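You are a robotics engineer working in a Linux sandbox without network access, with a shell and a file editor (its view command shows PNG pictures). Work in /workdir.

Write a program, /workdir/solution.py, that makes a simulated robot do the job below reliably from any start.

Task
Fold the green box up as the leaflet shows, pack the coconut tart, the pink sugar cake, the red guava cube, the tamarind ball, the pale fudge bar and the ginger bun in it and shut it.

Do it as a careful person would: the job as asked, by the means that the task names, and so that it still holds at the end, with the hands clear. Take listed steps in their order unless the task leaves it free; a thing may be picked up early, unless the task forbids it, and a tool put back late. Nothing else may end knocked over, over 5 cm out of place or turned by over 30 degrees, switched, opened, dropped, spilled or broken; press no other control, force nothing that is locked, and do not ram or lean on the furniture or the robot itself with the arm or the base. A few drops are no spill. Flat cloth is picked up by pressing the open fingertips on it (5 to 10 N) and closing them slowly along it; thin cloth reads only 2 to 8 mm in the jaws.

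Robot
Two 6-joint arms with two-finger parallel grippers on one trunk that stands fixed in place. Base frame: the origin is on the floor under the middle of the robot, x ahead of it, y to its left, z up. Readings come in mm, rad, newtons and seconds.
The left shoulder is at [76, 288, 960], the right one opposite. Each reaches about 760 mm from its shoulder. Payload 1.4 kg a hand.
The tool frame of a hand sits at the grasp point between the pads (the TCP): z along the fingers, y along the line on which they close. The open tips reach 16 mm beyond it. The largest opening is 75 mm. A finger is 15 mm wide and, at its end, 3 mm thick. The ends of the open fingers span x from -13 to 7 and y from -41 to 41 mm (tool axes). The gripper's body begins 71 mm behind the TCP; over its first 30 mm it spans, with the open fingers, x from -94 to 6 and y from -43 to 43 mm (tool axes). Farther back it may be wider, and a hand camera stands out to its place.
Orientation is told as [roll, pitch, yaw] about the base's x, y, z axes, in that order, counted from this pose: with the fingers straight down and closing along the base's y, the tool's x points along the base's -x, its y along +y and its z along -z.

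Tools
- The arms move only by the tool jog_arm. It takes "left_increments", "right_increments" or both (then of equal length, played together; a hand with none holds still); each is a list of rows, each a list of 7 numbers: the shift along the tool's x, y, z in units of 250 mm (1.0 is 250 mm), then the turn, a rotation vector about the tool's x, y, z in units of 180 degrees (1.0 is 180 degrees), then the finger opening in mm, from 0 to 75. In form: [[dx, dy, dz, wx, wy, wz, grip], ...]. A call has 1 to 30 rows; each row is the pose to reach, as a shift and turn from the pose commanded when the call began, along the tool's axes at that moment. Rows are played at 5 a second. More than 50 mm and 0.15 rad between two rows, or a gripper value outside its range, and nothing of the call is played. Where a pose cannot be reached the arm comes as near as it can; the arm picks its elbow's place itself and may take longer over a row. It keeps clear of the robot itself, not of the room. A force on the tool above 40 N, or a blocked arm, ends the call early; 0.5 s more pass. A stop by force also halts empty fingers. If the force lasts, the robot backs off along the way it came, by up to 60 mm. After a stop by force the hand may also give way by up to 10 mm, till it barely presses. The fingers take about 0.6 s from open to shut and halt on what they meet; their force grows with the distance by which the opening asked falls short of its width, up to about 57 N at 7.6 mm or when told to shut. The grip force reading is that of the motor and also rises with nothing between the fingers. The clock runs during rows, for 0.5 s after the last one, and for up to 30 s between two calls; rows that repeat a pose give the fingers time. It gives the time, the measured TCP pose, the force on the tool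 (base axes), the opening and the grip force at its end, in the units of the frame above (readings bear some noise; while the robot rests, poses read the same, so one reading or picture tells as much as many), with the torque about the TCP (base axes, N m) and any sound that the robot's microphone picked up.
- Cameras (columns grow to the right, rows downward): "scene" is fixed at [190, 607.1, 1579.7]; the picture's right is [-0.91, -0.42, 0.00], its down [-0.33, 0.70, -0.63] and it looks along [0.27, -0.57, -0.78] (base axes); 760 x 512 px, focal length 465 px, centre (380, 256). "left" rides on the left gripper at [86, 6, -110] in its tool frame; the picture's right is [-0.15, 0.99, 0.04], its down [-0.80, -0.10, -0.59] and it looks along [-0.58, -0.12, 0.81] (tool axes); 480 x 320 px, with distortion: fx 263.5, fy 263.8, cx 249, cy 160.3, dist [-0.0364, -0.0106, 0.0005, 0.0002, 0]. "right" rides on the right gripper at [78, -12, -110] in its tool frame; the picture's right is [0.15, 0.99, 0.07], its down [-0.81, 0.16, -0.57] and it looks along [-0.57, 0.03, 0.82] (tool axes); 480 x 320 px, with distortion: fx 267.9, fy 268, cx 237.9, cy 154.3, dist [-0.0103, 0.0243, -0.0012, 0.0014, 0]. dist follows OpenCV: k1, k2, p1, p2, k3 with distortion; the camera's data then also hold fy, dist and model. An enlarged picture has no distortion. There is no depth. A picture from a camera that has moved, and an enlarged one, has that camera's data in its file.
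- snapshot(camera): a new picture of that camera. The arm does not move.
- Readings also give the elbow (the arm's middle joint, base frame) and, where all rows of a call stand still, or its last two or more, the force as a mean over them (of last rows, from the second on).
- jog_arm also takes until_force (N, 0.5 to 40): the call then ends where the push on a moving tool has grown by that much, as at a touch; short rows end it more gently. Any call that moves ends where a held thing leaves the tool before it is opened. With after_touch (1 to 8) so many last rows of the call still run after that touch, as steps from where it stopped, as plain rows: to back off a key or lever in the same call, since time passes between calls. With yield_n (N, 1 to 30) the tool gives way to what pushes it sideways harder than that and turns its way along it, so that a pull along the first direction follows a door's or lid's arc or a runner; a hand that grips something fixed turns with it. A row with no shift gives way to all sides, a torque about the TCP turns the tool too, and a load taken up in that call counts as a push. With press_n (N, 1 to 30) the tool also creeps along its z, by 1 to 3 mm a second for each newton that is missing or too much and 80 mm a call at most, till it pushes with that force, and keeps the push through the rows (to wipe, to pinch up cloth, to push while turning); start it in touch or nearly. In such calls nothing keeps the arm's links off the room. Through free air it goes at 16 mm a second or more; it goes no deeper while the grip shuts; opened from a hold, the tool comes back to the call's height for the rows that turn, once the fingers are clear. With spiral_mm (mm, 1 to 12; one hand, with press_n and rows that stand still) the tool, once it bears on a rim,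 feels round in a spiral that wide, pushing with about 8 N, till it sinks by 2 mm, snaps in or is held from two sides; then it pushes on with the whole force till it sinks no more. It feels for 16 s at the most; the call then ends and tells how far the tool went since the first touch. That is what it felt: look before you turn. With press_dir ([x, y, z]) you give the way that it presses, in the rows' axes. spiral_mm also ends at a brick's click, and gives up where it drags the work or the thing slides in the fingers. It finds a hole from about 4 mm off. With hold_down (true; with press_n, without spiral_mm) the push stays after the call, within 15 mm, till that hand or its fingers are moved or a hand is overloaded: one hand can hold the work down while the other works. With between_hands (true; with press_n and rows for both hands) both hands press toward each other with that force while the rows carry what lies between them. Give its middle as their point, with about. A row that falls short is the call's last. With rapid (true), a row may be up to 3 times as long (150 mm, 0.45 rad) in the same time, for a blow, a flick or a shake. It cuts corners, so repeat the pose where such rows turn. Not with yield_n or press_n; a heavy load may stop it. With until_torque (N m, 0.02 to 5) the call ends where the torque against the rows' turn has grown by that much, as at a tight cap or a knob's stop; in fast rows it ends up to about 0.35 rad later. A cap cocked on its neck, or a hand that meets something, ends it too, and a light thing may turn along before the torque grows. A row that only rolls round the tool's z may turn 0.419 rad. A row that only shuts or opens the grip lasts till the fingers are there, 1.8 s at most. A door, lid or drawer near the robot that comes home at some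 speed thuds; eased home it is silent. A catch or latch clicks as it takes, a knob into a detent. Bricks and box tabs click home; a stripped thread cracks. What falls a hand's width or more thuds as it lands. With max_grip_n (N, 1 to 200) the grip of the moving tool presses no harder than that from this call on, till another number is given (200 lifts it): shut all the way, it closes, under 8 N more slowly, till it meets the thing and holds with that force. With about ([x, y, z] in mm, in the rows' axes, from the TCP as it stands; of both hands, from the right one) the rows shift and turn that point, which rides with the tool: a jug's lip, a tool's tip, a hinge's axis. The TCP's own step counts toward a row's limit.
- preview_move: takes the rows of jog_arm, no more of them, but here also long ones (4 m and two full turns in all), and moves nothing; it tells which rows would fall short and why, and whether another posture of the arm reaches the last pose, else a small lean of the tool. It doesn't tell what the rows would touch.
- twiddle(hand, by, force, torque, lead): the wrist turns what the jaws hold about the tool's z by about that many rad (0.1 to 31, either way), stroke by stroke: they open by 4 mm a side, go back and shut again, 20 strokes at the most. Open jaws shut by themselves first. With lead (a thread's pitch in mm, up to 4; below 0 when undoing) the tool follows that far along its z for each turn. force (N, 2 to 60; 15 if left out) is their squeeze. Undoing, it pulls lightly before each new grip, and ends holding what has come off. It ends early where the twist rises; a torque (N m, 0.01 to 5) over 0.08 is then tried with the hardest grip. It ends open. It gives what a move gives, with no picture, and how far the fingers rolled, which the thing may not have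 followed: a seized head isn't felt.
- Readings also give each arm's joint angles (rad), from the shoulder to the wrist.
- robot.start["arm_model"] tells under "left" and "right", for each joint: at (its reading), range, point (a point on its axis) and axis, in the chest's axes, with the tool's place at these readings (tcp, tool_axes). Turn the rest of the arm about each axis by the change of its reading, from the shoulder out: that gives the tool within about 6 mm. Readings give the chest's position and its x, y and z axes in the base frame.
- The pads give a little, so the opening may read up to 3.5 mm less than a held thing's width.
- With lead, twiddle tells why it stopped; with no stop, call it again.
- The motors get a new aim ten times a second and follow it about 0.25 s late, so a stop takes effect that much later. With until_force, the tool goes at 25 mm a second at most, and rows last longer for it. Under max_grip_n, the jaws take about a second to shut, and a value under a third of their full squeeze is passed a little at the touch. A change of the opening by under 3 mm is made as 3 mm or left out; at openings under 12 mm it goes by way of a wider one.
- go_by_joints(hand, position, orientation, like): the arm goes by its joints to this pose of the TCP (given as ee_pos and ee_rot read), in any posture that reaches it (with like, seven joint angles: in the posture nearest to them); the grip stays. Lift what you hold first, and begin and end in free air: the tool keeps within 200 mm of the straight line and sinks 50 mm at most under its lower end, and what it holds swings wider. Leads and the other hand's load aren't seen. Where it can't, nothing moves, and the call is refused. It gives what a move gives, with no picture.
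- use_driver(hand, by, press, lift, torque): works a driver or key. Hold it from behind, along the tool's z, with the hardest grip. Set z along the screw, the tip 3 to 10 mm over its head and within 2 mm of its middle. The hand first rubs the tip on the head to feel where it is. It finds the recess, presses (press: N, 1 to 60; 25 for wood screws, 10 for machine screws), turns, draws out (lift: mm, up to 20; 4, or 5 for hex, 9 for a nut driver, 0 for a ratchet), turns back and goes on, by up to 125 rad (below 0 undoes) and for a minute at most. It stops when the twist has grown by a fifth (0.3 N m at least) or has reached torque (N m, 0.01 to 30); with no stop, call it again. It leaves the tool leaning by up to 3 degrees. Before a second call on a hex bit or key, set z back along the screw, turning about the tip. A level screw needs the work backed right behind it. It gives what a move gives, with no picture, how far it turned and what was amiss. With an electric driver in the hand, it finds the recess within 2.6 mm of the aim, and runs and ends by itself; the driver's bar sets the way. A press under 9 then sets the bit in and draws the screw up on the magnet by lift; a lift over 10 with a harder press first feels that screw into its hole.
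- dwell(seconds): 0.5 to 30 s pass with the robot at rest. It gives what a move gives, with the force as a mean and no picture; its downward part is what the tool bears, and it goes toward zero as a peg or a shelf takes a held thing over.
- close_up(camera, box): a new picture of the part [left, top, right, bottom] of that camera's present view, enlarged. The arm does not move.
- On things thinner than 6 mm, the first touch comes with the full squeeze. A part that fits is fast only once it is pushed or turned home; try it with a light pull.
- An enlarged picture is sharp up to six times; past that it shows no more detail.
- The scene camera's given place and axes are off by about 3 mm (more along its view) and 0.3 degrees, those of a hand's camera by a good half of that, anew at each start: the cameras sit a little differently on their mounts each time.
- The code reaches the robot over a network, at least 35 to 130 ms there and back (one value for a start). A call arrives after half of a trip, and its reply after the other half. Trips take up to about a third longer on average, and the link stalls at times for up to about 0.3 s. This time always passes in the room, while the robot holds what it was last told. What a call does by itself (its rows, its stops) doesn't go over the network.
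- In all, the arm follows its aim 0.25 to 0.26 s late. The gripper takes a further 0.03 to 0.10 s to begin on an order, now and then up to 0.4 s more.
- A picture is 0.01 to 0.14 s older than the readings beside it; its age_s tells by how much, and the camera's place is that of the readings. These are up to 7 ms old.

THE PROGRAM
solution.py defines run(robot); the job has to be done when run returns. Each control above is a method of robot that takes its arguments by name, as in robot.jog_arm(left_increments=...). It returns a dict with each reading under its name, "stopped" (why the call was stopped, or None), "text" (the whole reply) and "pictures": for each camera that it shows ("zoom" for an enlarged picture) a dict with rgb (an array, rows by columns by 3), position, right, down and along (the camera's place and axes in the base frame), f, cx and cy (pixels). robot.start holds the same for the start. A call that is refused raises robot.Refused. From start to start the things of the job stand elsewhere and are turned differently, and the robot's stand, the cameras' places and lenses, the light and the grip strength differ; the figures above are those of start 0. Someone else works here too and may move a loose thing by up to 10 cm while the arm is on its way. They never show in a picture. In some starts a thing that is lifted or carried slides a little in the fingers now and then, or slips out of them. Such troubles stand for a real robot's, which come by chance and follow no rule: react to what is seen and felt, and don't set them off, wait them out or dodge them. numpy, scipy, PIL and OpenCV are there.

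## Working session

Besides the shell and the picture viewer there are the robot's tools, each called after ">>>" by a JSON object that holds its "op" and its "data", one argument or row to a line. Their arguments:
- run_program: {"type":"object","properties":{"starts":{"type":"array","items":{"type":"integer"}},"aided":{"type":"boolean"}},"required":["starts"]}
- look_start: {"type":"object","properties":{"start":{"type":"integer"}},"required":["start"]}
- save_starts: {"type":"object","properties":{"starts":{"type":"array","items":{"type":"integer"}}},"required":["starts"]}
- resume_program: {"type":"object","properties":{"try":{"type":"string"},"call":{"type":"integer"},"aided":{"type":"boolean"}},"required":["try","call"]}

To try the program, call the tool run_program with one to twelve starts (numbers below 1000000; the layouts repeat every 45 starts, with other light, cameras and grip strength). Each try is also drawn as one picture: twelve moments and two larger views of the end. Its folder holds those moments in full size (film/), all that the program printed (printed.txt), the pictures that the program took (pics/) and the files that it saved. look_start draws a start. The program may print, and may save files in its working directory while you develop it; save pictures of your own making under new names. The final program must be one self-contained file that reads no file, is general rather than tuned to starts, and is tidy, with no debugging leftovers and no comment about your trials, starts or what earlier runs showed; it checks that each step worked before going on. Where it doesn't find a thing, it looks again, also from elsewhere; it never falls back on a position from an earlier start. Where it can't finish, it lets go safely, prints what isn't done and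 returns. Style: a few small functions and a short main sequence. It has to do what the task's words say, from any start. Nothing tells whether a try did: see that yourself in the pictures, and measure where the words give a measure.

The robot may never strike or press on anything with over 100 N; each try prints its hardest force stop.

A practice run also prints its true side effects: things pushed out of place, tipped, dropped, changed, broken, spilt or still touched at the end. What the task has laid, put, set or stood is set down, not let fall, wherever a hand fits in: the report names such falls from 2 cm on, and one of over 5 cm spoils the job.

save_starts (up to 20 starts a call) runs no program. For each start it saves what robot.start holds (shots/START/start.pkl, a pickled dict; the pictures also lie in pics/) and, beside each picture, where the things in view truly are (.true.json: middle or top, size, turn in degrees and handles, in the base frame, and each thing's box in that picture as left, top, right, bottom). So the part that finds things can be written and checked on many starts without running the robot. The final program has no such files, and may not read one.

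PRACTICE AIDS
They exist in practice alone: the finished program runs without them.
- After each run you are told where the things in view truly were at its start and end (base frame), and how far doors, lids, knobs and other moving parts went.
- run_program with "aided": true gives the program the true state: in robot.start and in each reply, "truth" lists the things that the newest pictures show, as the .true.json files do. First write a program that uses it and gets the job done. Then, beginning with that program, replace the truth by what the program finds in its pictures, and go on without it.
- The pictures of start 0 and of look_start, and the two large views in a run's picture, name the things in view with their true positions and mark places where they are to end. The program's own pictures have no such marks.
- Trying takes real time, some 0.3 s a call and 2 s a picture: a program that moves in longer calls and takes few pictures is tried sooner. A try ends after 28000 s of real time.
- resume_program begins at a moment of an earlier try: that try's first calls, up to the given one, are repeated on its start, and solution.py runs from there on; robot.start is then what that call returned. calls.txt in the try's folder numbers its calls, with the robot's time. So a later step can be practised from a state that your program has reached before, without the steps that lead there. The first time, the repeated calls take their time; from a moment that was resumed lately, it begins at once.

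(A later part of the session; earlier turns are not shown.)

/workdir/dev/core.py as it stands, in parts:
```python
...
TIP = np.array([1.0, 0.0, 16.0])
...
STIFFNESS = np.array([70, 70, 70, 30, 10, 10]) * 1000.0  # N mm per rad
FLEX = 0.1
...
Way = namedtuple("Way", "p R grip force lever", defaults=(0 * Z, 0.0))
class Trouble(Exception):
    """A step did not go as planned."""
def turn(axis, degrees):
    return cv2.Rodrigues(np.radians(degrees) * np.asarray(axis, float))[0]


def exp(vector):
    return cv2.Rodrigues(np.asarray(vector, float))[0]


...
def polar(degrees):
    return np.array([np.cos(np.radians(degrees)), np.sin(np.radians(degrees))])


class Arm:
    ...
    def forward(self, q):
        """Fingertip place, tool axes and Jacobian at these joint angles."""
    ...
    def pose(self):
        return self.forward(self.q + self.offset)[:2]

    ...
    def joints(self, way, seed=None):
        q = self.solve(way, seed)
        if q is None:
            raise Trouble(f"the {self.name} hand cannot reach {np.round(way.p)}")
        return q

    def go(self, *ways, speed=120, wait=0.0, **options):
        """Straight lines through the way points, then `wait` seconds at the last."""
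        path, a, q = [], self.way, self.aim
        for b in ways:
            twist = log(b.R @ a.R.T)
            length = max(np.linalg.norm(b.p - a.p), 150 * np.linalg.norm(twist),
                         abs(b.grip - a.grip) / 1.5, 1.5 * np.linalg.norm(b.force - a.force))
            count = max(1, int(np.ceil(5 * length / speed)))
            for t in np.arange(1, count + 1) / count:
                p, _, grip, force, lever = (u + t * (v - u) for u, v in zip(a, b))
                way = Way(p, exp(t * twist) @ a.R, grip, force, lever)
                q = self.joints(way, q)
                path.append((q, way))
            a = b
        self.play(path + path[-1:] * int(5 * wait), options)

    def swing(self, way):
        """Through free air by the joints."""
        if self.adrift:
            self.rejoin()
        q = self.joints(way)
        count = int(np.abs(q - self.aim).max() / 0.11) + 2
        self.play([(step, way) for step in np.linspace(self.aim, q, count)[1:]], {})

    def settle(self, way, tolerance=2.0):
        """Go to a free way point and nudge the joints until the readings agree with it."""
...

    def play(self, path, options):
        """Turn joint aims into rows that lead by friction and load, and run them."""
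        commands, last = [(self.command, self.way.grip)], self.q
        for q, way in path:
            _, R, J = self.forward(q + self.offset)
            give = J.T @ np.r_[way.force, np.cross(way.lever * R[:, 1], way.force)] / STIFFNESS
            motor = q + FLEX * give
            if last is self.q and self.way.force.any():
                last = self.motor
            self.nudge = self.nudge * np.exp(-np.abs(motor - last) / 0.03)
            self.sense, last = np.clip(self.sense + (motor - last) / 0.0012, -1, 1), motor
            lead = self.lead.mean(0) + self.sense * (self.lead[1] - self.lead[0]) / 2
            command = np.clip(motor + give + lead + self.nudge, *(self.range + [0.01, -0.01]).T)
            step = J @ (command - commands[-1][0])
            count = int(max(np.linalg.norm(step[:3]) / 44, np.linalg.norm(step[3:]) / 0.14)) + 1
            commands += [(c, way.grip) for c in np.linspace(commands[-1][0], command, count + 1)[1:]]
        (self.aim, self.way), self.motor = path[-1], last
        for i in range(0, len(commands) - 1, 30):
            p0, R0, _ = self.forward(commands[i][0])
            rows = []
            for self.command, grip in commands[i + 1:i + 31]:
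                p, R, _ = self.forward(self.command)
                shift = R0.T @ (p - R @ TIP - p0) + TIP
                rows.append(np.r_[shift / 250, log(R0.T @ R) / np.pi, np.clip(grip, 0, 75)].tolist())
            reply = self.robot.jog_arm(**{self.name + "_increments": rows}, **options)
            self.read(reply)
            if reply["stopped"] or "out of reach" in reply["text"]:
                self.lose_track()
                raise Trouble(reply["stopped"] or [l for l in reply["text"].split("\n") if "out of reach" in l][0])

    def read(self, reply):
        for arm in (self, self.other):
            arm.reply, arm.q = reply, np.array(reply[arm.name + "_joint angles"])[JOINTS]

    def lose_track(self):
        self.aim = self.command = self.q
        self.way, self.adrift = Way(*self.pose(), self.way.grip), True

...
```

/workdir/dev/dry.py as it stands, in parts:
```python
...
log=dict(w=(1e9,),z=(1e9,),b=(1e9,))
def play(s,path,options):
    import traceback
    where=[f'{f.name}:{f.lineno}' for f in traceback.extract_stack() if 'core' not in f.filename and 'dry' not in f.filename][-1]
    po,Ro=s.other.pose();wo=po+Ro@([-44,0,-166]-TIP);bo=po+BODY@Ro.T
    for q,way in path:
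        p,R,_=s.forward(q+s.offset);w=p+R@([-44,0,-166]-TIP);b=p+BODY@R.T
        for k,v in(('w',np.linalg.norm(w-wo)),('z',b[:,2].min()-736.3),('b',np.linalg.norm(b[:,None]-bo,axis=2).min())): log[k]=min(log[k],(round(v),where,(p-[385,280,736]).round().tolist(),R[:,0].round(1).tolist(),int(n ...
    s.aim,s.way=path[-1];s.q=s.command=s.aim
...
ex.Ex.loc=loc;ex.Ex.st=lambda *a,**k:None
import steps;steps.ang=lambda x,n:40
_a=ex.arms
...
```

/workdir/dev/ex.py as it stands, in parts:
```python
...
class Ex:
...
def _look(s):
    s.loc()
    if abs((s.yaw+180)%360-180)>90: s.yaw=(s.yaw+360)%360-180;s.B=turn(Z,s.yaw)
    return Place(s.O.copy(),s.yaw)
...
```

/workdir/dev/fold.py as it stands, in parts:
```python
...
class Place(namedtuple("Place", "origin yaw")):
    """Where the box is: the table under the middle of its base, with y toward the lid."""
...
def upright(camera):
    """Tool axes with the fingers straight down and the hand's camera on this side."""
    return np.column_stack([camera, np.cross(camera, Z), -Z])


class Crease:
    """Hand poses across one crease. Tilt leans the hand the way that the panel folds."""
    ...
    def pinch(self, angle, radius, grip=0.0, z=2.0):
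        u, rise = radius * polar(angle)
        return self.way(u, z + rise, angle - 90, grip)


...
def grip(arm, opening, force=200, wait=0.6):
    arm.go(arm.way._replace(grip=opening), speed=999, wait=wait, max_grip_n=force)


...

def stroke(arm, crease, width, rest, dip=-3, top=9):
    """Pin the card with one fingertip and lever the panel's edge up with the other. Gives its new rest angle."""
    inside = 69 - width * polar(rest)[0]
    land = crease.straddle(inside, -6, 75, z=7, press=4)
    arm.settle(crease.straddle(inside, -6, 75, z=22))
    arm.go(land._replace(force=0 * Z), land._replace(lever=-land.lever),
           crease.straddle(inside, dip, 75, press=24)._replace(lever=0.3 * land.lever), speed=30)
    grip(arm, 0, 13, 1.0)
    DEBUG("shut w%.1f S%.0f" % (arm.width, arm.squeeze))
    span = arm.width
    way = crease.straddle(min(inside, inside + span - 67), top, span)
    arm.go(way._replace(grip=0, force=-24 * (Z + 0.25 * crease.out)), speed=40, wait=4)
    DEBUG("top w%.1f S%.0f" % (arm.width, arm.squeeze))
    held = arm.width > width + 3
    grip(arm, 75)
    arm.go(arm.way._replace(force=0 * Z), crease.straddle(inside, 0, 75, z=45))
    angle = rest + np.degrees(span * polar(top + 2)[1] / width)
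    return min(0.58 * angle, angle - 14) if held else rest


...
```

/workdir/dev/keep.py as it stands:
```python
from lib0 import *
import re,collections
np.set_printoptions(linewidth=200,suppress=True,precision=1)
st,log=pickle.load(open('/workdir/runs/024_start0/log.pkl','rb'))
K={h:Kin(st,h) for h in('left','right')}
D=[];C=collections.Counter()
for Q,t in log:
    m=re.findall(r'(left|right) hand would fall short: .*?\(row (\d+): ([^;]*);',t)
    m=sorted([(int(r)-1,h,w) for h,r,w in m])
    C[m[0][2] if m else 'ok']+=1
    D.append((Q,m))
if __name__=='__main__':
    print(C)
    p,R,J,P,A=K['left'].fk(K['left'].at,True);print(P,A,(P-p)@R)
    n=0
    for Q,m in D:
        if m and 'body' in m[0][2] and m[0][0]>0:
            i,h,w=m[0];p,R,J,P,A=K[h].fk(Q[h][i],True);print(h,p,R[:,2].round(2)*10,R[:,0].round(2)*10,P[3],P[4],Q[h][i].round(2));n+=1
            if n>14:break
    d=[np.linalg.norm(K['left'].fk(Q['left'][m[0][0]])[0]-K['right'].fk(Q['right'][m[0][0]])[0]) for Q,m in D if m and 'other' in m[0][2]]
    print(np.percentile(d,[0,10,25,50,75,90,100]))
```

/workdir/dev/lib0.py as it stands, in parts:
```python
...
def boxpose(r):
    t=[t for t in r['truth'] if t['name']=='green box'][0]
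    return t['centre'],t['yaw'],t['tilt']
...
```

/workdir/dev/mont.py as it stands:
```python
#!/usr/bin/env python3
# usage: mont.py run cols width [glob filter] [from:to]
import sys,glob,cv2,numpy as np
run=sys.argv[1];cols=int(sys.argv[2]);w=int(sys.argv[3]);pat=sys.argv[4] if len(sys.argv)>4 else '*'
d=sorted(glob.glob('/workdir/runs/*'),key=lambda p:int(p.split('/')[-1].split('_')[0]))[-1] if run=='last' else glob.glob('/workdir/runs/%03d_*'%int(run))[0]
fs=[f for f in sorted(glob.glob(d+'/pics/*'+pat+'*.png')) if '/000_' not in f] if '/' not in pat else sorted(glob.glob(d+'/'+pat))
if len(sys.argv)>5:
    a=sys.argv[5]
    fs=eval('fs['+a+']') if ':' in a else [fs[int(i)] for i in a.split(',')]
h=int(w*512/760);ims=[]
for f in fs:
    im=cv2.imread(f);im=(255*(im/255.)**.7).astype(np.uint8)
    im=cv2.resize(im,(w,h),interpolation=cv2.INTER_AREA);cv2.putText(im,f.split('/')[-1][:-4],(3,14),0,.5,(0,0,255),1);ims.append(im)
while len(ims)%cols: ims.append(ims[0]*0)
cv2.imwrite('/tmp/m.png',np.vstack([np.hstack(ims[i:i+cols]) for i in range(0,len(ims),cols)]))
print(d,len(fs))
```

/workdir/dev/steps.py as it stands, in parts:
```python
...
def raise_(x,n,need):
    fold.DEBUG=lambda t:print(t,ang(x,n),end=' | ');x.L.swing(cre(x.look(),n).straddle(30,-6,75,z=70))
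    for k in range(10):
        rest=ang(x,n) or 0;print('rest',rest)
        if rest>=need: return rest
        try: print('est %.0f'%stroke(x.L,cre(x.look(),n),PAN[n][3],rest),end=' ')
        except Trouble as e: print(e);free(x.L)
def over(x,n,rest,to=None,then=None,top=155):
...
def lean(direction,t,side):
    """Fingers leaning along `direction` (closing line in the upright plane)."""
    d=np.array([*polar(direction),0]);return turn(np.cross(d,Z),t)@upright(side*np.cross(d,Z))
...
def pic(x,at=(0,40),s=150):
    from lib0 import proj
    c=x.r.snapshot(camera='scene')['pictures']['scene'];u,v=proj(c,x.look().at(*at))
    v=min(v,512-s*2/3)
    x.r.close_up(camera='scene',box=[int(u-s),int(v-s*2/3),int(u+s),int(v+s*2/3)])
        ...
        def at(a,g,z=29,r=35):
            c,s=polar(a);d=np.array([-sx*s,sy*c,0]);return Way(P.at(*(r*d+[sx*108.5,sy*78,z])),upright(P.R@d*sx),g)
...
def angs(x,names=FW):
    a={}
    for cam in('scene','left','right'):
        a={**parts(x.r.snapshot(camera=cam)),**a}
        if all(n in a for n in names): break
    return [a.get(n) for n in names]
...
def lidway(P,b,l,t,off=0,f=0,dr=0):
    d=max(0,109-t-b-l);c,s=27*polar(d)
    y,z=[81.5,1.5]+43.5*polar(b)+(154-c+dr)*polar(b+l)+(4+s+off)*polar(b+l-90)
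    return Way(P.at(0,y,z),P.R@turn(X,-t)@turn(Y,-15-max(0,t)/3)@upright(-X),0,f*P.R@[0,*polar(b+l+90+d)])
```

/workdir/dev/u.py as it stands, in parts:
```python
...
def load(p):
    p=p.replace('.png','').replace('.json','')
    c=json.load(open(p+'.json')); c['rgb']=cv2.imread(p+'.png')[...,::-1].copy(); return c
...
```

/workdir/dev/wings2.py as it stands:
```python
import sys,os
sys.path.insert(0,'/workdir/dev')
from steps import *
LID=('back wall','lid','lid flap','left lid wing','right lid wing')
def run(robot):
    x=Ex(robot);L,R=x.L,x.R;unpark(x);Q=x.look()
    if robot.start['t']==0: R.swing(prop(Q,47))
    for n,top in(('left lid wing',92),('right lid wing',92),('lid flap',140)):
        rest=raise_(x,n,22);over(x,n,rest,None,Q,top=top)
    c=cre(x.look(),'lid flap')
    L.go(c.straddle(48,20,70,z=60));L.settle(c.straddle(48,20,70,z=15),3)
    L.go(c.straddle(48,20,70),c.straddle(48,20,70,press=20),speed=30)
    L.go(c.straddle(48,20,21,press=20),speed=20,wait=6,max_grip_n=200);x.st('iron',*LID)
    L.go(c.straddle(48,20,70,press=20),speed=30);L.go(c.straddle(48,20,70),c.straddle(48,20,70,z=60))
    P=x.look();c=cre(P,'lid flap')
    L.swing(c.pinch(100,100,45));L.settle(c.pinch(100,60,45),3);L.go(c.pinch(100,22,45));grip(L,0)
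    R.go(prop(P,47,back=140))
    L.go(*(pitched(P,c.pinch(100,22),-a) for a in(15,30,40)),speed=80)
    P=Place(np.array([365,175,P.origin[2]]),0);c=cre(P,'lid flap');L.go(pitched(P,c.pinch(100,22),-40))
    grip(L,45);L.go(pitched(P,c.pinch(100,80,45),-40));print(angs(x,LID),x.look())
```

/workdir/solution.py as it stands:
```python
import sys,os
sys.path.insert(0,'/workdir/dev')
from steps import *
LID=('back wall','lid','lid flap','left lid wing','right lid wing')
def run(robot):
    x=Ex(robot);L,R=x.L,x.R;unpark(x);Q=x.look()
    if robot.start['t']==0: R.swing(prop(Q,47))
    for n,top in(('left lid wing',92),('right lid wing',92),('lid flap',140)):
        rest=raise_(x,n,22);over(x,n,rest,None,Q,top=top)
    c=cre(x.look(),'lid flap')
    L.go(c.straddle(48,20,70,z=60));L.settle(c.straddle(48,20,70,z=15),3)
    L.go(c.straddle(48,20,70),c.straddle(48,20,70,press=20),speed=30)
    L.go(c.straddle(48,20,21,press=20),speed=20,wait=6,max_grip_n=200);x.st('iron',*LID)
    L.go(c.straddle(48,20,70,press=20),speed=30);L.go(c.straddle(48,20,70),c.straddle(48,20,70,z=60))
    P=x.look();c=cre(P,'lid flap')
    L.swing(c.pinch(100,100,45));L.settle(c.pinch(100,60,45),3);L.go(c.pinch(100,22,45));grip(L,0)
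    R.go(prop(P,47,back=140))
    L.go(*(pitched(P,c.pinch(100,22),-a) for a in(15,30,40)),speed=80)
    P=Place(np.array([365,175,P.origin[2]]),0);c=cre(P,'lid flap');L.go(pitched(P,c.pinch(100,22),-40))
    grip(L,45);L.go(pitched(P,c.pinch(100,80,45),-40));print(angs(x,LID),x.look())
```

```bash
cd /workdir/runs && for r in 077 080 081; do echo "== $r"; grep -v '^$' ${r}_start0/printed.txt | cut -c1-110 | head -14; done; cd ..; python3 dev/mont.py 78 3 500 zoom
```

```text
== 077
STATE OFF 1.9
rest 0
shut w65.3 S9 e -1 0 -3 r 0 1 1 F -4 0 22 | 0.5
8 w63.4/61.7 S0 e -1 0 -3 r -1 1 1 F -6 0 19 | 0.1
16 w59.6/58.8 S0 e -1 -1 -3 r 0 1 1 F -5 1 18 | 0.1
24 w56.1/54.7 S0 e 1 -1 -3 r 0 1 2 F -5 1 16 | 0.1
32 w48.6/49.4 S0 e 3 -1 -3 r 1 1 3 F -4 2 16 | 0.1
est 0
rest 0.1
shut w66.0 S13 e -2 -1 -4 r -1 2 1 F -3 0 22 | 0.1
8 w63.1/62.3 S0 e -1 -1 -3 r -1 1 1 F -4 1 19 | 0.7
16 w59.6/59.4 S0 e 0 -1 -3 r -1 1 1 F -5 0 18 | 0.7
24 w55.9/55.3 S0 e 2 -1 -3 r 0 1 2 F -5 1 18 | 0.7
32 w48.4/49.9 S0 e 3 -2 -4 r 0 1 3 F -4 0 18 | 0.7
== 080
STATE OFF 1.9
rest 0
drag e -19 -3 -5 r 0 4 0 F -7 0 7 | 0.5
stopped in row 8 (left hand): the force on the tool passed its limit at 41 N (the readings are from after the 
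rest 0.5
drag e -18 -2 -5 r -1 4 0 F -7 -1 8 | 0.5
stopped in row 8 (left hand): the force on the tool passed its limit at 41 N (the readings are from after the 
rest 0.5
drag e -18 -2 -5 r 0 4 0 F -6 0 7 | 0.5
stopped in row 8 (left hand): the force on the tool passed its limit at 41 N (the readings are from after the 
rest 0.5
drag e -18 -3 -4 r 0 4 0 F -6 0 7 | 0.5
stopped in row 8 (left hand): the force on the tool passed its limit at 40 N (the readings are from after the 
rest 0.5
== 081
STATE OFF 1.9
rest 0
-6.0 w70.6 S0 e -12 -1 -5 r 0 3 1 F 6 0 18 | 0.5
-5.0 w70.8 S0 e -11 -1 -5 r 1 2 1 F 6 0 16 | 0.5
-4.0 w70.8 S0 e -10 -2 -5 r 0 2 1 F 6 1 19 | 0.5
-3.0 w71.3 S0 e -9 -2 -5 r 0 2 0 F 5 1 18 | 0.5
-2.0 w71.5 S0 e -5 -2 -4 r 0 1 0 F 4 0 17 | 0.5
-1.0 w71.3 S0 e -3 -1 -3 r 0 0 0 F 1 1 19 | 0.5
0.0 w71.5 S0 e -3 -1 -2 r 0 0 0 F 2 1 19 | 0.5
1.0 w71.1 S0 e -2 -1 0 r 0 0 0 F 0 2 20 | 0.5
2.0 w71.5 S0 e -3 -1 1 r -1 0 0 F 0 2 22 | 0.5
3.0 w71.3 S0 e -3 -1 2 r -1 0 0 F 0 3 22 | 0.5
6 w45.1 S0 e 8 -1 -6 r 0 -1 1 F -4 0 18 | 0.5
12 w26.6 S0 e 27 0 -7 r -1 -5 3 F -2 0 15 | 0.5
/workdir/runs/078_start0 10
```

View /tmp/m.png

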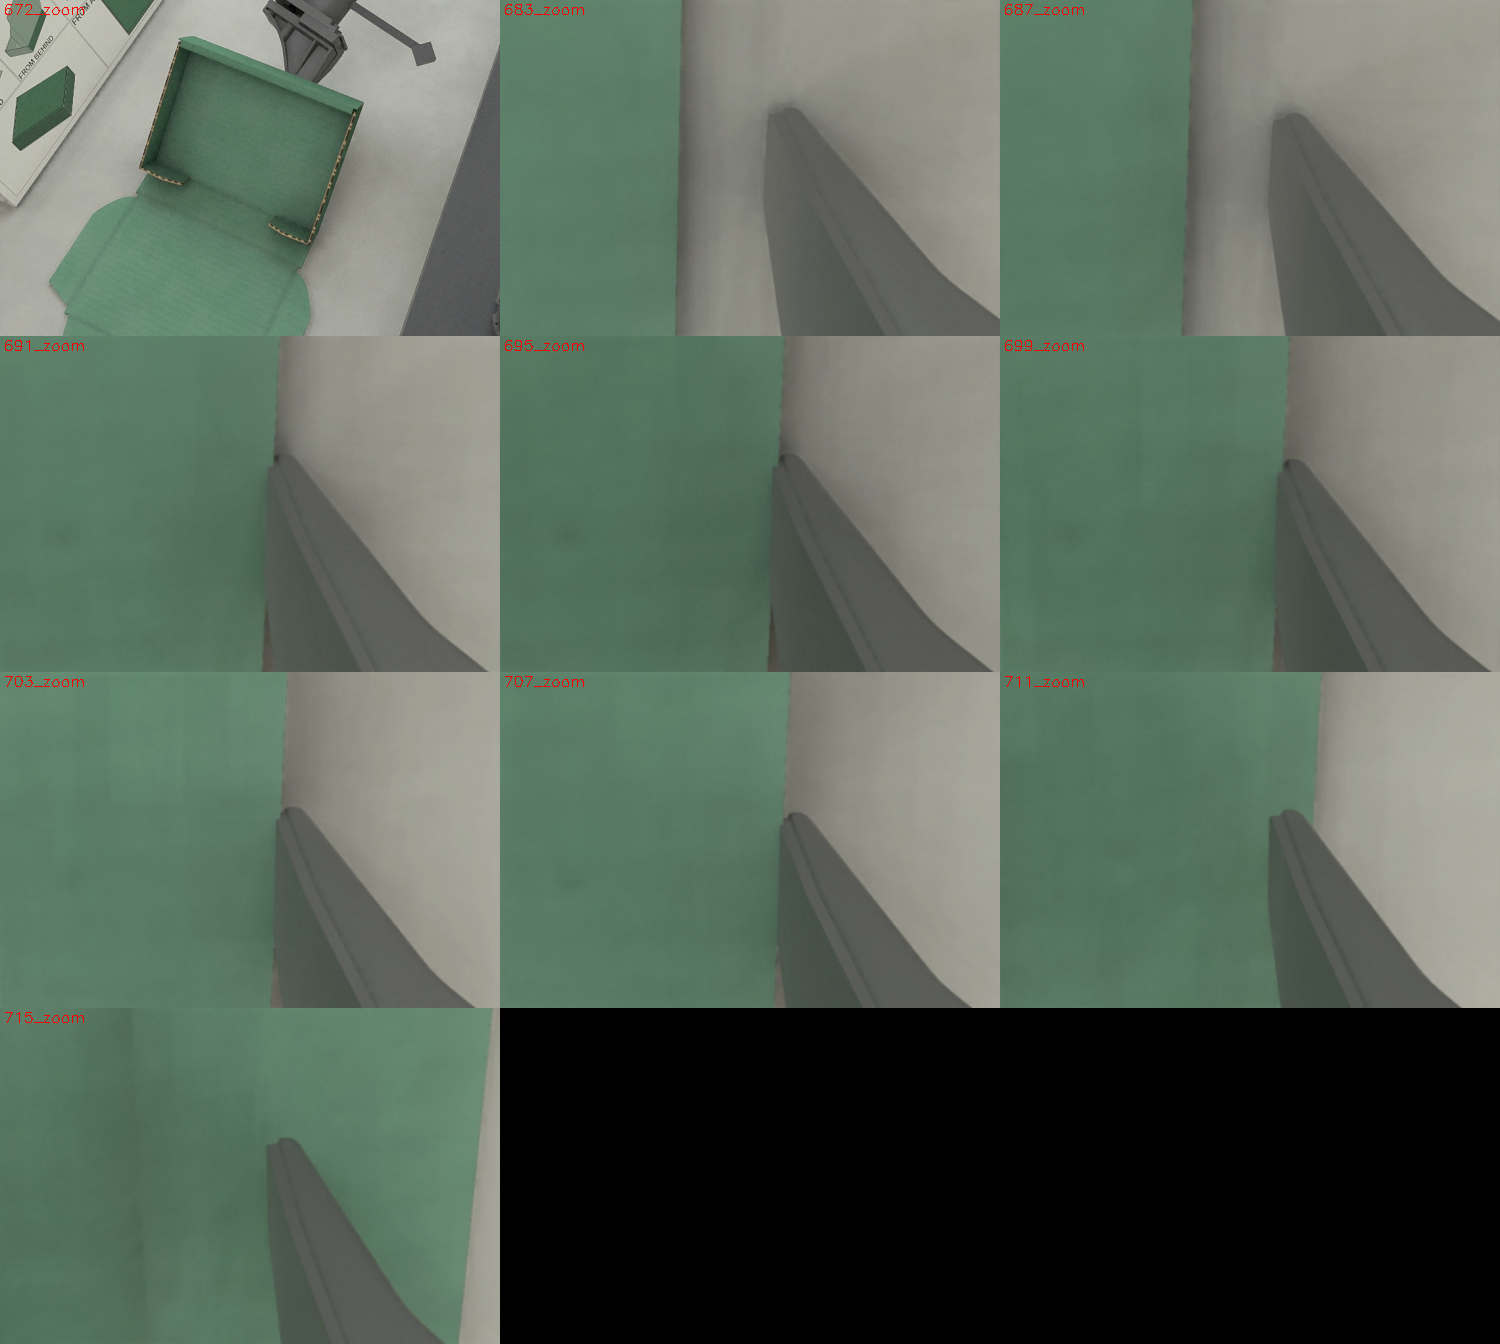

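```bash
cd /workdir && python3 - <<'E'
s=open('dev/fold.py').read()
s=s.replace("dip=-3, top=9","dip=-3.5, top=10").replace("75, press=24)","75, press=27)").replace("grip(arm, 0, 13, 1.0)","grip(arm, 0, 19, 1.0)").replace("force=-24 * (Z + 0.25 * crease.out)","force=-27 * (Z + 0.2 * crease.out)")
open('dev/fold.py','w').write(s)
s=open('dev/wings2.py').read()
s=s.replace("""    for n,top in(('left lid wing',92),('right lid wing',92),('lid flap',140)):
        rest=raise_(x,n,22);over(x,n,rest,None,Q,top=top)""","""    for n,top,cx in(('right lid wing',92,430),('left lid wing',92,390),('lid flap',140,390)):
        rest=raise_(x,n,22);over(x,n,rest,None,Place(np.array([cx,*Q.origin[1:]]),0),top=top)""")
open('dev/wings2.py','w').write(s)
E
cp dev/wings2.py solution.py; python3 dev/dry.py 392 167 0 | tail -1
```

```text
{'w': (308, 'over:22', [-18.0, 152.0, 13.0], [-1.0, 0.0, -0.0], 168), 'z': (33, 'over:22', [-18.0, 152.0, 13.0], [-1.0, 0.0, -0.0], 168), 'b': (174, 'over:22', [-94.0, 99.0, 19.0], [-0.0, -1.0, -0.0], 240)}
```

>>> {"op": "resume_program", "data": {
  "try": "065_start0",
  "call": 602,
  "aided": true
}}

```text
start 0: the program ran to its end; ended at 1186 s after 238 calls; force stops 0; side effects: none; picture: runs/083_start0/film.png
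truly, at the start (base frame, mm): green box middle [428.0, 93.0, 738.0], turned 19.0 degrees; coconut tart middle [664.0, -187.0, 751.0], turned -24.0 degrees; green box inside top [427.0, 95.0, 739.0], turned 19.0 degrees; pink sugar cake middle [620.0, -255.0, 752.0], turned -53.0 degrees; red guava cube middle [514.0, -202.0, 752.0], turned 165.0 degrees; tamarind ball middle [566.0, -325.0, 753.0], turned 88.0 degrees; pale fudge bar middle [590.0, -146.0, 750.0], turned -166.0 degrees; ginger bun middle [499.0, -278.0, 752.0], turned 173.0 degrees; green box left side middle [307.0, 51.0, 738.0], turned to 0.0 degrees (shut 90.0, open 0.0); green box left back ear middle [273.0, 149.0, 738.0], turned to 0.0 degrees (shut 90.0, open 0.0); green box left front ear middle [341.0, -48.0, 738.0], turned to 0.0 degrees (shut 90.0, open 0.0); green box back wall middle [394.0, 191.0, 738.0], turned to -0.0 degrees (shut 90.0, open 0.0); green box front wall middle [462.0, -4.0, 738.0], turned to -0.0 degrees (shut 90.0, open 0.0); green box wall top middle [470.0, -28.0, 738.0], turned to -0.0 degrees (shut 90.0, open 0.0); green box left lid wing middle [249.0, 248.0, 738.0], turned to 0.0 degrees (shut 90.0, open 0.0); green box inner wall middle [478.0, -51.0, 738.0], turned to 0.0 degrees (shut 90.0, open 0.0)
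truly, at the end (base frame, mm): green box middle [365.0, 171.0, 738.0], turned 0.0 degrees; coconut tart middle [664.0, -187.0, 751.0], turned -24.0 degrees; green box inside top [365.0, 172.0, 739.0], turned 0.0 degrees; pink sugar cake middle [620.0, -255.0, 752.0], turned -53.0 degrees; tamarind ball middle [566.0, -325.0, 753.0], turned 88.0 degrees; ginger bun middle [499.0, -278.0, 752.0], turned 173.0 degrees; green box lid flap middle [365.0, 398.0, 866.0], turned to 98.3 degrees (shut 90.0, open 0.0); green box wall top middle [365.0, 92.0, 781.0], turned to 81.1 degrees (shut 90.0, open 0.0); green box front wall middle [365.0, 89.0, 760.0], turned to 89.4 degrees (shut 90.0, open 0.0); green box inner wall middle [365.0, 96.0, 761.0], turned to 97.9 degrees (shut 90.0, open 0.0); green box lid middle [365.0, 349.0, 808.0], turned to 0.1 degrees (shut 90.0, open 0.0); green box left lid wing middle [253.0, 344.0, 820.0], turned to 50.0 degrees (shut 90.0, open 0.0); green box right lid wing middle [477.0, 343.0, 820.0], turned to 51.1 degrees (shut 90.0, open 0.0); green box back wall middle [365.0, 270.0, 751.0], turned to 36.1 degrees (shut 90.0, open 0.0); green box left back ear middle [283.0, 250.0, 760.0], turned to 87.2 degrees (shut 90.0, open 0.0); green box left side middle [258.0, 171.0, 760.0], turned to 89.3 degrees (shut 90.0, open 0.0)
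truly, parts that move: green box left side turns from 90 (shut) to 0 (open) degrees: 0 at the start, 0 to 89.5 on the way, 89.3 at the end; green box left back ear turns from 90 (shut) to 0 (open) degrees: 0 at the start, 0 to 87.6 on the way, 87.2 at the end; green box left front ear turns from 90 (shut) to 0 (open) degrees: 0 at the start, 0 to 89.5 on the way, 89.5 at the end; green box back wall turns from 90 (shut) to 0 (open) degrees: -0 at the start, -0 to 44.5 on the way, 36.1 at the end; green box front wall turns from 90 (shut) to 0 (open) degrees: -0 at the start, -0 to 89.4 on the way, 89.4 at the end; green box wall top turns from 90 (shut) to 0 (open) degrees: -0 at the start, -0 to 81.1 on the way, 81.1 at the end; green box left lid wing turns from 90 (shut) to 0 (open) degrees: 0 at the start, 0 to 86.6 on the way, 50 at the end; green box inner wall turns from 90 (shut) to 0 (open) degrees: 0 at the start, 0 to 97.9 on the way, 97.9 at the end
STATE OFF 1.9
rest 0.3
shut w63.4 S16 0.1 | top w61.4 S15 25.5 | est 8 rest 9.1
shut w57.9 S16 9.0 | top w55.4 S15 32.2 | est 15 rest 13.5
shut w60.1 S15 13.5 | top w56.8 S17 38.5 | est 20 rest 17.6
shut w57.2 S16 17.6 | top w31.0 S11 37.9 | est 18 rest 20.0
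shut w60.5 S15 20.0 | top w30.8 S10 41.2 | est 20 rest 22.5
r 24.35419647765109
right lid wing 92 88.5
off 51.3
rest 0.5
shut w66.2 S15 0.5 | top w63.6 S15 28.5 | est 9 rest 10.9
shut w66.4 S16 10.9 | top w31.9 S7 32.4 | est 11 rest 16.6
shut w65.8 S16 16.7 | top w31.0 S16 38.4 | est 17 rest 20.3
shut w68.9 S16 20.4 | top w31.5 S8 43.0 | est 20 rest 23.9
r 27.107985802396296
left lid wing 92 86.6
off 50.1
rest 0.5
shut w68.6 S15 0.4 | top w66.7 S17 24.8 | est 10 rest 8.4
shut w66.2 S15 9.0 | top w63.6 S16 32.9 | est 17 rest 13.7
shut w66.7 S15 13.7 | top w45.8 S12 38.5 | est 21 rest 18.0
shut w69.3 S16 18.1 | top w42.7 S10 43.1 | est 24 rest 21.5
shut w67.3 S16 21.5 | top w36.5 S10 46.8 | est 22 rest 24.6
r 21.284998923509583
lid flap 140 138.4
off 82.3
iron [-29.6 235.5   1. ] e [-4.6 -3.9 -5.6] [-1.8  0.8  0.2] F [ 2.  2. 24.] 20.2 0.1 [None, 0.3, 167.0, 50.0, None] [-0. 23. 59.] -1.0 44
[36.1, 0.1, 98.3, 50.0, 51.1] Place(origin=array([365. , 171. , 736.3]), yaw=0.0)
```

```bash
cd /workdir && python3 - <<'E'
s=open('dev/core.py').read()
a=s.index('    def go(self');b=s.index('    def swing')
s=s[:a]+'''    def lines(self, ways, speed, count=None):
        """Joint aims, five a second, along straight lines through the way points."""
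        path, a, q = [], self.way, self.aim
        for b in ways:
            twist = log(b.R @ a.R.T)
            length = max(np.linalg.norm(b.p - a.p), 150 * np.linalg.norm(twist),
                         abs(b.grip - a.grip) / 1.5, 1.5 * np.linalg.norm(b.force - a.force))
            steps = count or max(1, int(np.ceil(5 * length / speed)))
            for t in np.arange(1, steps + 1) / steps:
                p, _, grip, force, lever = (u + t * (v - u) for u, v in zip(a, b))
                way = Way(p, exp(t * twist) @ a.R, grip, force, lever)
                q = self.joints(way, q)
                path.append((q, way))
            a = b
        return path

    def go(self, *ways, speed=120, wait=0.0, **options):
        """Straight through the way points, then `wait` seconds at the last."""
        path = self.lines(ways, speed)
        self.play(path + path[-1:] * int(5 * wait), options)

    def go_both(self, mine, others, steps):
        """Both hands in step, with so many rows for each pair of way points."""
        self.play(self.lines(mine, 0, steps), {}, self.other.lines(others, 0, steps))

'''+s[b:]
a=s.index('    def play(self');b=s.index('    def read(self')
s=s[:a]+'''    def commands(self, path):
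        """Joint commands that lead the aims by friction and load."""
        commands, last = [], self.motor if self.way.force.any() else self.q
        previous = self.command
        for q, way in path:
            _, R, J = self.forward(q + self.offset)
            give = J.T @ np.r_[way.force, np.cross(way.lever * R[:, 1], way.force)] / STIFFNESS
            motor = q + FLEX * give
            self.nudge = self.nudge * np.exp(-np.abs(motor - last) / 0.03)
            self.sense, last = np.clip(self.sense + (motor - last) / 0.0012, -1, 1), motor
            lead = self.lead.mean(0) + self.sense * (self.lead[1] - self.lead[0]) / 2
            command = np.clip(motor + give + lead + self.nudge, *(self.range + [0.01, -0.01]).T)
            step = J @ (command - previous)
            count = int(max(np.linalg.norm(step[:3]) / 44, np.linalg.norm(step[3:]) / 0.14)) + 1
            commands += [(c, way.grip) for c in np.linspace(previous, command, count + 1)[1:]]
            previous = command
        (self.aim, self.way), self.motor = path[-1], last
        return commands

    def rows(self, commands):
        p0, R0, _ = self.forward(self.command)
        rows = []
        for self.command, grip in commands:
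            p, R, _ = self.forward(self.command)
            shift = R0.T @ (p - R @ TIP - p0) + TIP
            rows.append(np.r_[shift / 250, log(R0.T @ R) / np.pi, np.clip(grip, 0, 75)].tolist())
        return rows

    def play(self, path, options, others=None):
        plans = {arm: arm.commands(aims) for arm, aims in ((self, path), (self.other, others)) if aims}
        length = max(map(len, plans.values()))
        for i in range(0, length, 30):
            rows = {arm.name + "_increments": arm.rows((plan + plan[-1:] * length)[i:min(i + 30, length)])
                    for arm, plan in plans.items()}
            reply = self.robot.jog_arm(**rows, **options)
            self.read(reply)
            if reply["stopped"] or "out of reach" in reply["text"]:
                for arm in plans:
                    arm.lose_track()
                raise Trouble(reply["stopped"] or [l for l in reply["text"].split("\\n") if "out of reach" in l][0])

'''+s[b:]
open('dev/core.py','w').write(s)
s=open('dev/dry.py').read()
s=s.replace("def play(s,path,options):\n","def play(s,path,options,others=None):\n    if others:\n        for a,b in zip(path,others): play(s,[a],{});play(s.other,[b],{})\n        return\n")
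open('dev/dry.py','w').write(s)
E
cat > solution.py <<'E'
import sys,os
sys.path.insert(0,'/workdir/dev')
from steps import *
LID=('back wall','lid','left lid wing','right lid wing','left side','right side')
def run(robot):
    x=Ex(robot);L,R=x.L,x.R;P=x.look()
    K=lambda *a,**k:lidway(P,*a,**k)
    def st(t):
        Q=x.look();print(t,*((P.R.T@(a.pose()[0]-a.way.p)).round() for a in(L,R)),angs(x,LID),Q.origin[:2].round(),Q.yaw,boxpose(robot.snapshot(camera='scene'))[2])
    W=lambda y,z,f=0:Way(P.at(0,y,z),lean(P.yaw+80,48,-1),0,f*P.R@Y)
    R.swing(W(-130,90));R.settle(W(-95,30),3);R.go(W(-82,30),speed=30)
    L.swing(K(50,0,0,dr=90));L.go(K(36,0,33,15,dr=70),K(36,0,33,15))
    keys=((38,0,33),(60,3,8),(75,5,-9),(88,8,-22),(88,28,-22),(88,48,-15))
    L.go(*(K(*k,f=2*(k[0]>40)) for k in keys),speed=80,wait=8);st('held')
    L.go(K(70,38,-15),K(52,28,-5),K(52,28,-5,25),speed=60);L.go(K(52,28,-5,25,dr=60));R.go(W(-110,40),W(-130,120));st('free')
    P=x.look();b0,l0=[v or d for v,d in zip(angs(x,LID[:2]),(52,28))]
    def T(side,b,l,out=0,f=0,dn=0):
        s,d=(105,20) if side>0 else (105,14)
        y,z=[81.5,1.5]+43.5*polar(b)+s*polar(b+l)+d*polar(b+l+90)
        Rr=turn(X,-np.interp(b+l,[80,130],[25,0]))@upright(-X) if side>0 else turn(X,np.interp(b+l,[80,130],[40,24]))@turn(Y,-19)@upright(-Y)
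        return Way(P.at(side*(107.5+1.5*side+out),y,z),P.R@Rr,0,P.R@[-side*f,0,-dn])
    for a,sd in((L,1),(R,-1)):
        w=T(sd,b0,l0,32);a.swing(w._replace(p=w.p-80*w.R[:,2]));a.settle(w,3)
    two=lambda *ks,n=4:L.go_both([T(1,*k) for k in ks],[T(-1,*k) for k in ks],n)
    two((b0,l0,20),(b0,l0,10,7,1),(b0,l0,0,10,2.5));st('sq');pic(x)
    for b,l in((72,32),(90,38),(90,55),(90,72)):
        two((b,l,0,10,2.5),n=6);st((b,l))
    pic(x)
    two((90,72,0,0,0),(90,72,20));st('off');pic(x)
E
python3 dev/dry.py 365 171 0 2>&1| tail -3; tail -2 runs/083_start0/calls.txt | cut -c1-100
```

```text
    t=[t for t in r['truth'] if t['name']=='green box'][0]
                  ~^^^^^^^^^
KeyError: 'truth'
839 1186.1 s snapshot
840 1186.2 s snapshot
```

```bash
cd /workdir && sed -i 's/^import steps;steps.ang=lambda x,n:40/import steps;steps.ang=lambda x,n:40;steps.boxpose=lambda r:(0,0,0)/' dev/dry.py && python3 dev/dry.py 365 171 0 2>&1| tail -4 | cut -c1-400
```

```text
    q = self.joints(way)
  File "/workdir/dev/core.py", line 93, in joints
    raise Trouble(f"the {self.name} hand cannot reach {np.round(way.p)}")
core.Trouble: the left hand cannot reach [506. 312. 951.]
```

```bash
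cd /workdir && sed -i 's/w=T(sd,b0,l0,32);a.swing(w._replace(p=w.p-80\*w.R\[:,2\]))/w=T(sd,b0,l0,26);a.swing(w._replace(p=w.p-80*w.R[:,2],R=turn(Y,-8-8*sd)@w.R if sd>0 else w.R))/' solution.py && python3 dev/dry.py 365 171 0 2>&1| tail -4 | cut -c1-400
```

```text
(90, 55) [-0.  0. -0.] [-0. -0.  0.] [None, None, None, None, None, None] [365. 171.] 0.0 0
(90, 72) [-0.  0.  0.] [-0. -0.  0.] [None, None, None, None, None, None] [365. 171.] 0.0 0
off [-0.  0. -0.] [ 0. -0.  0.] [None, None, None, None, None, None] [365. 171.] 0.0 0
{'w': (238, 'run:14', [-20.0, -115.0, 136.0], [-1.0, 0.1, -0.2], 79), 'z': (53, 'run:11', [-20.0, -204.0, 30.0], [-1.0, 0.2, -0.0], 264), 'b': (96, 'run:14', [-20.0, -115.0, 136.0], [-1.0, 0.1, -0.2], 79)}
```

>>> {"op": "resume_program", "data": {
  "try": "083_start0",
  "call": 840,
  "aided": true
}}

```text
start 0: the program crashed; ended at 1229 s after 32 calls; force stops 0; side effects: none; picture: runs/084_start0/film.png
truly, at the start (base frame, mm): green box middle [428.0, 93.0, 738.0], turned 19.0 degrees; coconut tart middle [664.0, -187.0, 751.0], turned -24.0 degrees; green box inside top [427.0, 95.0, 739.0], turned 19.0 degrees; pink sugar cake middle [620.0, -255.0, 752.0], turned -53.0 degrees; red guava cube middle [514.0, -202.0, 752.0], turned 165.0 degrees; tamarind ball middle [566.0, -325.0, 753.0], turned 88.0 degrees; pale fudge bar middle [590.0, -146.0, 750.0], turned -166.0 degrees; ginger bun middle [499.0, -278.0, 752.0], turned 173.0 degrees; green box left side middle [307.0, 51.0, 738.0], turned to 0.0 degrees (shut 90.0, open 0.0); green box left back ear middle [273.0, 149.0, 738.0], turned to 0.0 degrees (shut 90.0, open 0.0); green box left front ear middle [341.0, -48.0, 738.0], turned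 to 0.0 degrees (shut 90.0, open 0.0); green box back wall middle [394.0, 191.0, 738.0], turned to -0.0 degrees (shut 90.0, open 0.0); green box front wall middle [462.0, -4.0, 738.0], turned to -0.0 degrees (shut 90.0, open 0.0); green box wall top middle [470.0, -28.0, 738.0], turned to -0.0 degrees (shut 90.0, open 0.0); green box left lid wing middle [249.0, 248.0, 738.0], turned to 0.0 degrees (shut 90.0, open 0.0); green box inner wall middle [478.0, -51.0, 738.0], turned to 0.0 degrees (shut 90.0, open 0.0)
truly, at the end (base frame, mm): green box middle [362.0, 167.0, 738.0], turned 1.0 degrees; coconut tart middle [664.0, -187.0, 751.0], turned -24.0 degrees; green box inside top [362.0, 169.0, 739.0], turned 1.0 degrees; pink sugar cake middle [620.0, -255.0, 752.0], turned -53.0 degrees; red guava cube middle [514.0, -202.0, 752.0], turned 165.0 degrees; tamarind ball middle [566.0, -325.0, 753.0], turned 88.0 degrees; pale fudge bar middle [590.0, -146.0, 750.0], turned -166.0 degrees; ginger bun middle [499.0, -278.0, 752.0], turned 173.0 degrees; green box right lid wing middle [472.0, 296.0, 848.0], turned to 51.1 degrees (shut 90.0, open 0.0); green box left lid wing middle [248.0, 293.0, 848.0], turned to 50.0 degrees (shut 90.0, open 0.0); green box lid flap middle [360.0, 316.0, 916.0], turned to 98.3 degrees (shut 90.0, open 0.0); green box lid middle [360.0, 305.0, 841.0], turned to 21.5 degrees (shut 90.0, open 0.0); green box right side middle [469.0, 169.0, 760.0], turned to 89.8 degrees (shut 90.0, open 0.0); green box back wall middle [361.0, 263.0, 754.0], turned to 47.4 degrees (shut 90.0, open 0.0); green box left back ear middle [279.0, 244.0, 760.0], turned to 88.4 degrees (shut 90.0, open 0.0); green box left side middle [255.0, 165.0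, 760.0], turned to 89.3 degrees (shut 90.0, open 0.0)
truly, parts that move: green box left side turns from 90 (shut) to 0 (open) degrees: 0 at the start, 0 to 89.5 on the way, 89.3 at the end; green box left back ear turns from 90 (shut) to 0 (open) degrees: 0 at the start, 0 to 88.4 on the way, 88.4 at the end; green box left front ear turns from 90 (shut) to 0 (open) degrees: 0 at the start, 0 to 89.5 on the way, 89.5 at the end; green box back wall turns from 90 (shut) to 0 (open) degrees: -0 at the start, -0 to 90.6 on the way, 47.4 at the end; green box front wall turns from 90 (shut) to 0 (open) degrees: -0 at the start, -0 to 89.4 on the way, 89.4 at the end; green box wall top turns from 90 (shut) to 0 (open) degrees: -0 at the start, -0 to 81.1 on the way, 81.1 at the end; green box left lid wing turns from 90 (shut) to 0 (open) degrees: 0 at the start, 0 to 86.6 on the way, 50 at the end; green box inner wall turns from 90 (shut) to 0 (open) degrees: 0 at the start, 0 to 97.9 on the way, 97.9 at the end
STATE OFF 3.7
held [-3. -2. -1.] [ 2. -2.  0.] [90.6, 42.1, 50.0, 51.1, 89.3, 89.8] [362. 167.] 1.0 1
free [-0. -1.  4.] [4. 4. 4.] [None, 21.5, 50.0, 51.1, 89.3, None] [362. 167.] 1.0 0
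Traceback (most recent call last):
  File "solution.py", line 23, in run
    w=T(sd,b0,l0,26);a.swing(w._replace(p=w.p-80*w.R[:,2],R=turn(Y,-8-8*sd)@w.R if sd>0 else w.R));a.settle(w,3)
                                                                                                   ~~~~~~~~^^^^^
  File "/workdir/dev/core.py", line 132, in settle
    self.go(way, speed=70, wait=0.4)
    ~~~~~~~^^^^^^^^^^^^^^^^^^^^^^^^^
  File "/workdir/dev/core.py", line 115, in go
    self.play(path + path[-1:] * int(5 * wait), options)
    ~~~~~~~~~^^^^^^^^^^^^^^^^^^^^^^^^^^^^^^^^^^^^^^^^^^^
  File "/workdir/dev/ex.py", line 11, in play
    try: _play(s,*a)
         ~~~~~^^^^^^
  File "/workdir/dev/core.py", line 183, in play
    raise Trouble(reply["stopped"] or [l for l in reply["text"].split("\n") if "out of reach" in l][0])
core.Trouble: right hand out of reach, approached as far as the arm can: row 1 (row 1: the arm would meet the other arm; short by 9.0 mm and 0.017 rad)
```

```bash
cd /workdir && python3 dev/mont.py last 2 700 'film/*' -2: ; cd dev; timeout 300 python3 keep2.py 2>&1 | cut -c1-400; python3 keep.py | cut -c1-200 | head -34
```

```text
/workdir/runs/084_start0 2
{'upper': np.float64(65.0), 'fore': np.float64(18.0), 'wrist': np.float64(66.0), 'motor': np.float64(37.0), 'rail': np.float64(-27.0), 'tip': np.float64(-59.0), 'fing': np.float64(-38.0), 'stalk': np.float64(6.0), 'cam': np.float64(10.0)} 747.1717611102633
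[-31. -31. -30. -25. -21. -21. -20. -19. -18. -18. -17. -17. -17. -16. -16. -15. -15. -14. -14. -14. -13. -13. -13. -12. -12. -12. -12. -12. -12. -12. -11. -11. -11. -11. -10. -10. -10. -10. -10.
 -10. -10. -10. -10.  -9.  -9.  -9.  -9.  -9.  -9.  -9.  -9.  -8.  -8.  -8.  -8.  -8.  -7.  -7.  -7.  -7.  -6.  -6.  -6.  -6.  -6.  -5.  -5.  -5.  -5.  -5.  -4.  -4.  -4.  -4.  -4.  -4.  -4.  -3.
  -3.  -3.  -3.  -3.  -3.  -3.  -2.  -2.  -2.  -2.  -1.  -1.  -1.  -1.  -1.  -0.  -0.  -0.  -0.  -0.   0.   0.   0.   0.   0.   1.   1.   1.   1.   2.   2.   2.   3.   4.   4.   4.   4.   4.   4.
   4.   5.   5.   5.   5.   6.   7.   7.   7.   8.   8.  10.  10.  12.  14.  14.  15.  16.  17.  18.  20.  23.  25.  26.  34.  44.] [-38. -27. -24. -21. -20. -19. -18. -14. -13. -10. -10.  -9.  -9.  -9.  -9.  -8.  -7.  -6.  -6.  -6.  -6.  -6.  -5.  -5.  -5.  -5.  -4.  -4.  -3.  -3.  -3.  -3.  -2.  -2.  -2.  -2.  -2.  -2.  -1.
  -0.  -0.  -0.  -0.  -0.  -0.   0.   0.   1.   1.   1.   1.   1.   1.   1.   1.   2.   2.   2.   2.   2.]
Counter({('wrist', 'wrist'): 113, ('motor', 'wrist'): 10, ('motor', 'motor'): 9, ('cam', 'wrist'): 6, ('wrist', 'motor'): 3, ('stalk', 'motor'): 1, ('cam', 'motor'): 1})
Counter({'the arm would meet the other arm': 143, "the arm would meet the robot's body": 52, 'ok': 45})
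[[  60.   300.1  919.2]
 [  76.   288.1  960.1]
 [ 165.9  220.9 1199.1]
 [ 367.7   70.1 1188.2]
 [ 399.9   46.  1114.6]
 [ 368.8   69.8 1078.9]] [[ 0.   0.  -1. ]
 [ 0.6  0.8  0. ]
 [ 0.6  0.8  0. ]
 [ 0.6  0.8  0. ]
 [ 0.8 -0.6  0. ]
 [-0.  -0.   1. ]] [[ 271.4  223.6   25.2]
 [ 254.6  212.1  -15.5]
 [ 160.1  147.5 -253.5]
 [ -44.4    0.7 -240.3]
 [ -76.1  -23.  -166.4]
 [ -44.     0.  -131. ]]
[ 17.3  39.2  65.2 103.  147.9 186.3 249.9]
```

View /tmp/m.png

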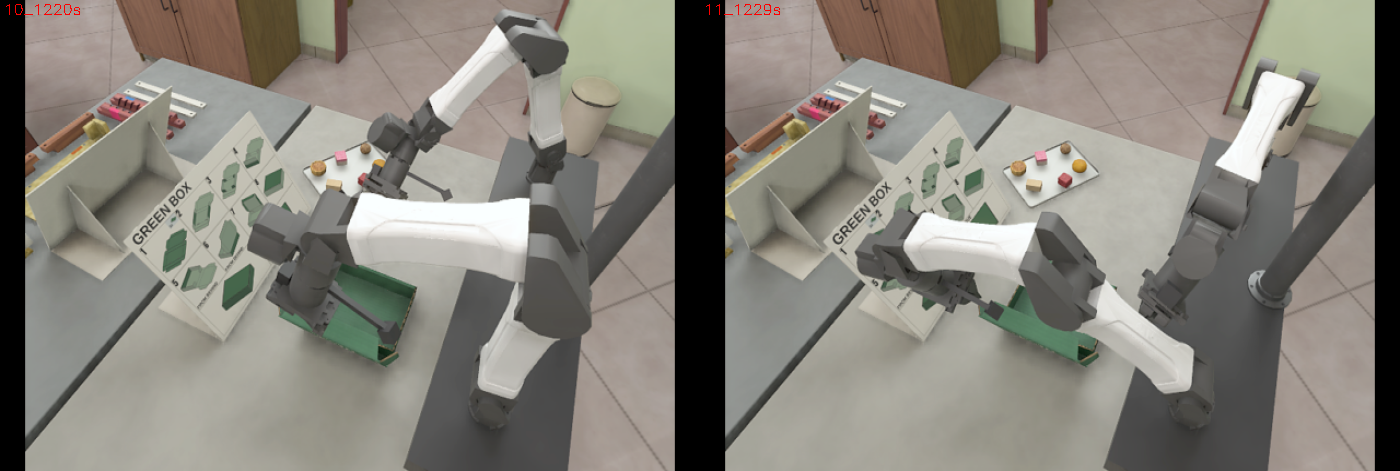

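```bash
cd /workdir && tail -14 runs/084_start0/calls.txt | cut -c1-60 | tr '\n' ';'; cp solution.py dev/phase1.py; cat > solution.py <<'E'
import sys,os
sys.path.insert(0,'/workdir/dev')
from steps import *
LID=('back wall','lid','left lid wing','right lid wing','left side','right side')
def run(robot):
    x=Ex(robot);L,R=x.L,x.R
    def st(t):
        Q=x.look();print(t,*((P.R.T@(a.pose()[0]-a.way.p)).round() for a in(L,R)),angs(x,LID),Q.origin[:2].round(),Q.yaw,boxpose(robot.snapshot(camera='scene'))[2])
    P=x.look();Q=Place(np.array([425,205,P.origin[2]]),85)
    side=lambda P:Crease(P,(106.5,-10),X,Y)
    c=side(P);L.swing(c.pinch(90,110,36));L.settle(c.pinch(90,55,36),3);L.go(c.pinch(90,27,36));grip(L,0)
    L.go(*(side(Place(P.origin+t*(Q.origin-P.origin),P.yaw+t*(Q.yaw-P.yaw))).pinch(90,28) for t in(.25,.5,.75,1)),speed=70);L.settle(L.way,3)
    grip(L,36);L.go(side(Q).pinch(90,110,0+36),L.way._replace(p=Q.at(170,0,150),grip=0))
    P=x.look() if robot.start['t'] else Q;print(P);b0,l0=47.5,21.5
    def T(side,b,l,out=0,f=0,dn=0):
        y,z=[81.5,1.5]+43.5*polar(b)+100*polar(b+l)+14*polar(b+l+90)
        return Way(P.at(side*(106.5+out),y,z),P.R@turn(Y,19*side)@upright(Y),0,P.R@[-side*f,0,-dn])
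    for a,sd in((L,1),(R,-1)):
        a.swing(T(sd,b0,l0,70));a.settle(T(sd,b0,l0,32),3)
    two=lambda *ks,n=4:L.go_both([T(1,*k) for k in ks],[T(-1,*k) for k in ks],n)
    two((b0,l0,20),(b0,l0,10,5,.5),(b0,l0,0,10,1));st('sq');pic(x)
    for b,l in((68,30),(90,38),(90,55),(90,72)):
        two((b,l,0,10,2.5),n=6);st((b,l))
    pic(x)
    two((90,72,0,0,0),(90,72,20));st('off');pic(x)
E
sed -i 's/if abs((s.yaw+180)%360-180)>90:/if abs((s.yaw+150)%360-180)>90:/' dev/ex.py
python3 dev/dry.py 365 171 0 2>&1| tail -2 | cut -c1-400
```

```text
859 1219.3 s jog_arm;860 1219.3 s snapshot;861 1219.4 s snapshot;862 1219.5 s snapshot;863 1219.6 s snapshot;864 1219.6 s snapshot;865 1219.7 s snapshot;866 1219.7 s snapshot;867 1219.8 s snapshot;868 1219.8 s snapshot;869 1221.8 s jog_arm;870 1223.9 s jog_arm;871 1228.5 s jog_arm;872 1229.3 s jog_arm;off [ 0.  0. -0.] [-0.  0. -0.] [None, None, None, None, None, None] [365. 171.] 0.0 0
{'w': (332, '<lambda>:20', [-102.0, -169.0, 132.0], [-1.0, 0.1, -0.0], 36), 'z': (92, 'grip:50', [86.0, -119.0, 29.0], [0.0, 1.0, -0.0], 20), 'b': (188, '<lambda>:20', [-102.0, -169.0, 132.0], [-1.0, 0.1, -0.0], 36)}
```

```bash
cd /workdir && sed -i 's/L.swing(c.pinch(90,110,36))/L.swing(c.pinch(100,170,36))/' solution.py && python3 dev/dry.py 365 171 0 2>&1| tail -1 | cut -c1-400
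```

```text
{'w': (332, '<lambda>:20', [-102.0, -169.0, 132.0], [-1.0, 0.1, -0.0], 36), 'z': (92, 'grip:50', [86.0, -119.0, 29.0], [0.0, 1.0, -0.0], 20), 'b': (188, '<lambda>:20', [-102.0, -169.0, 132.0], [-1.0, 0.1, -0.0], 36)}
```

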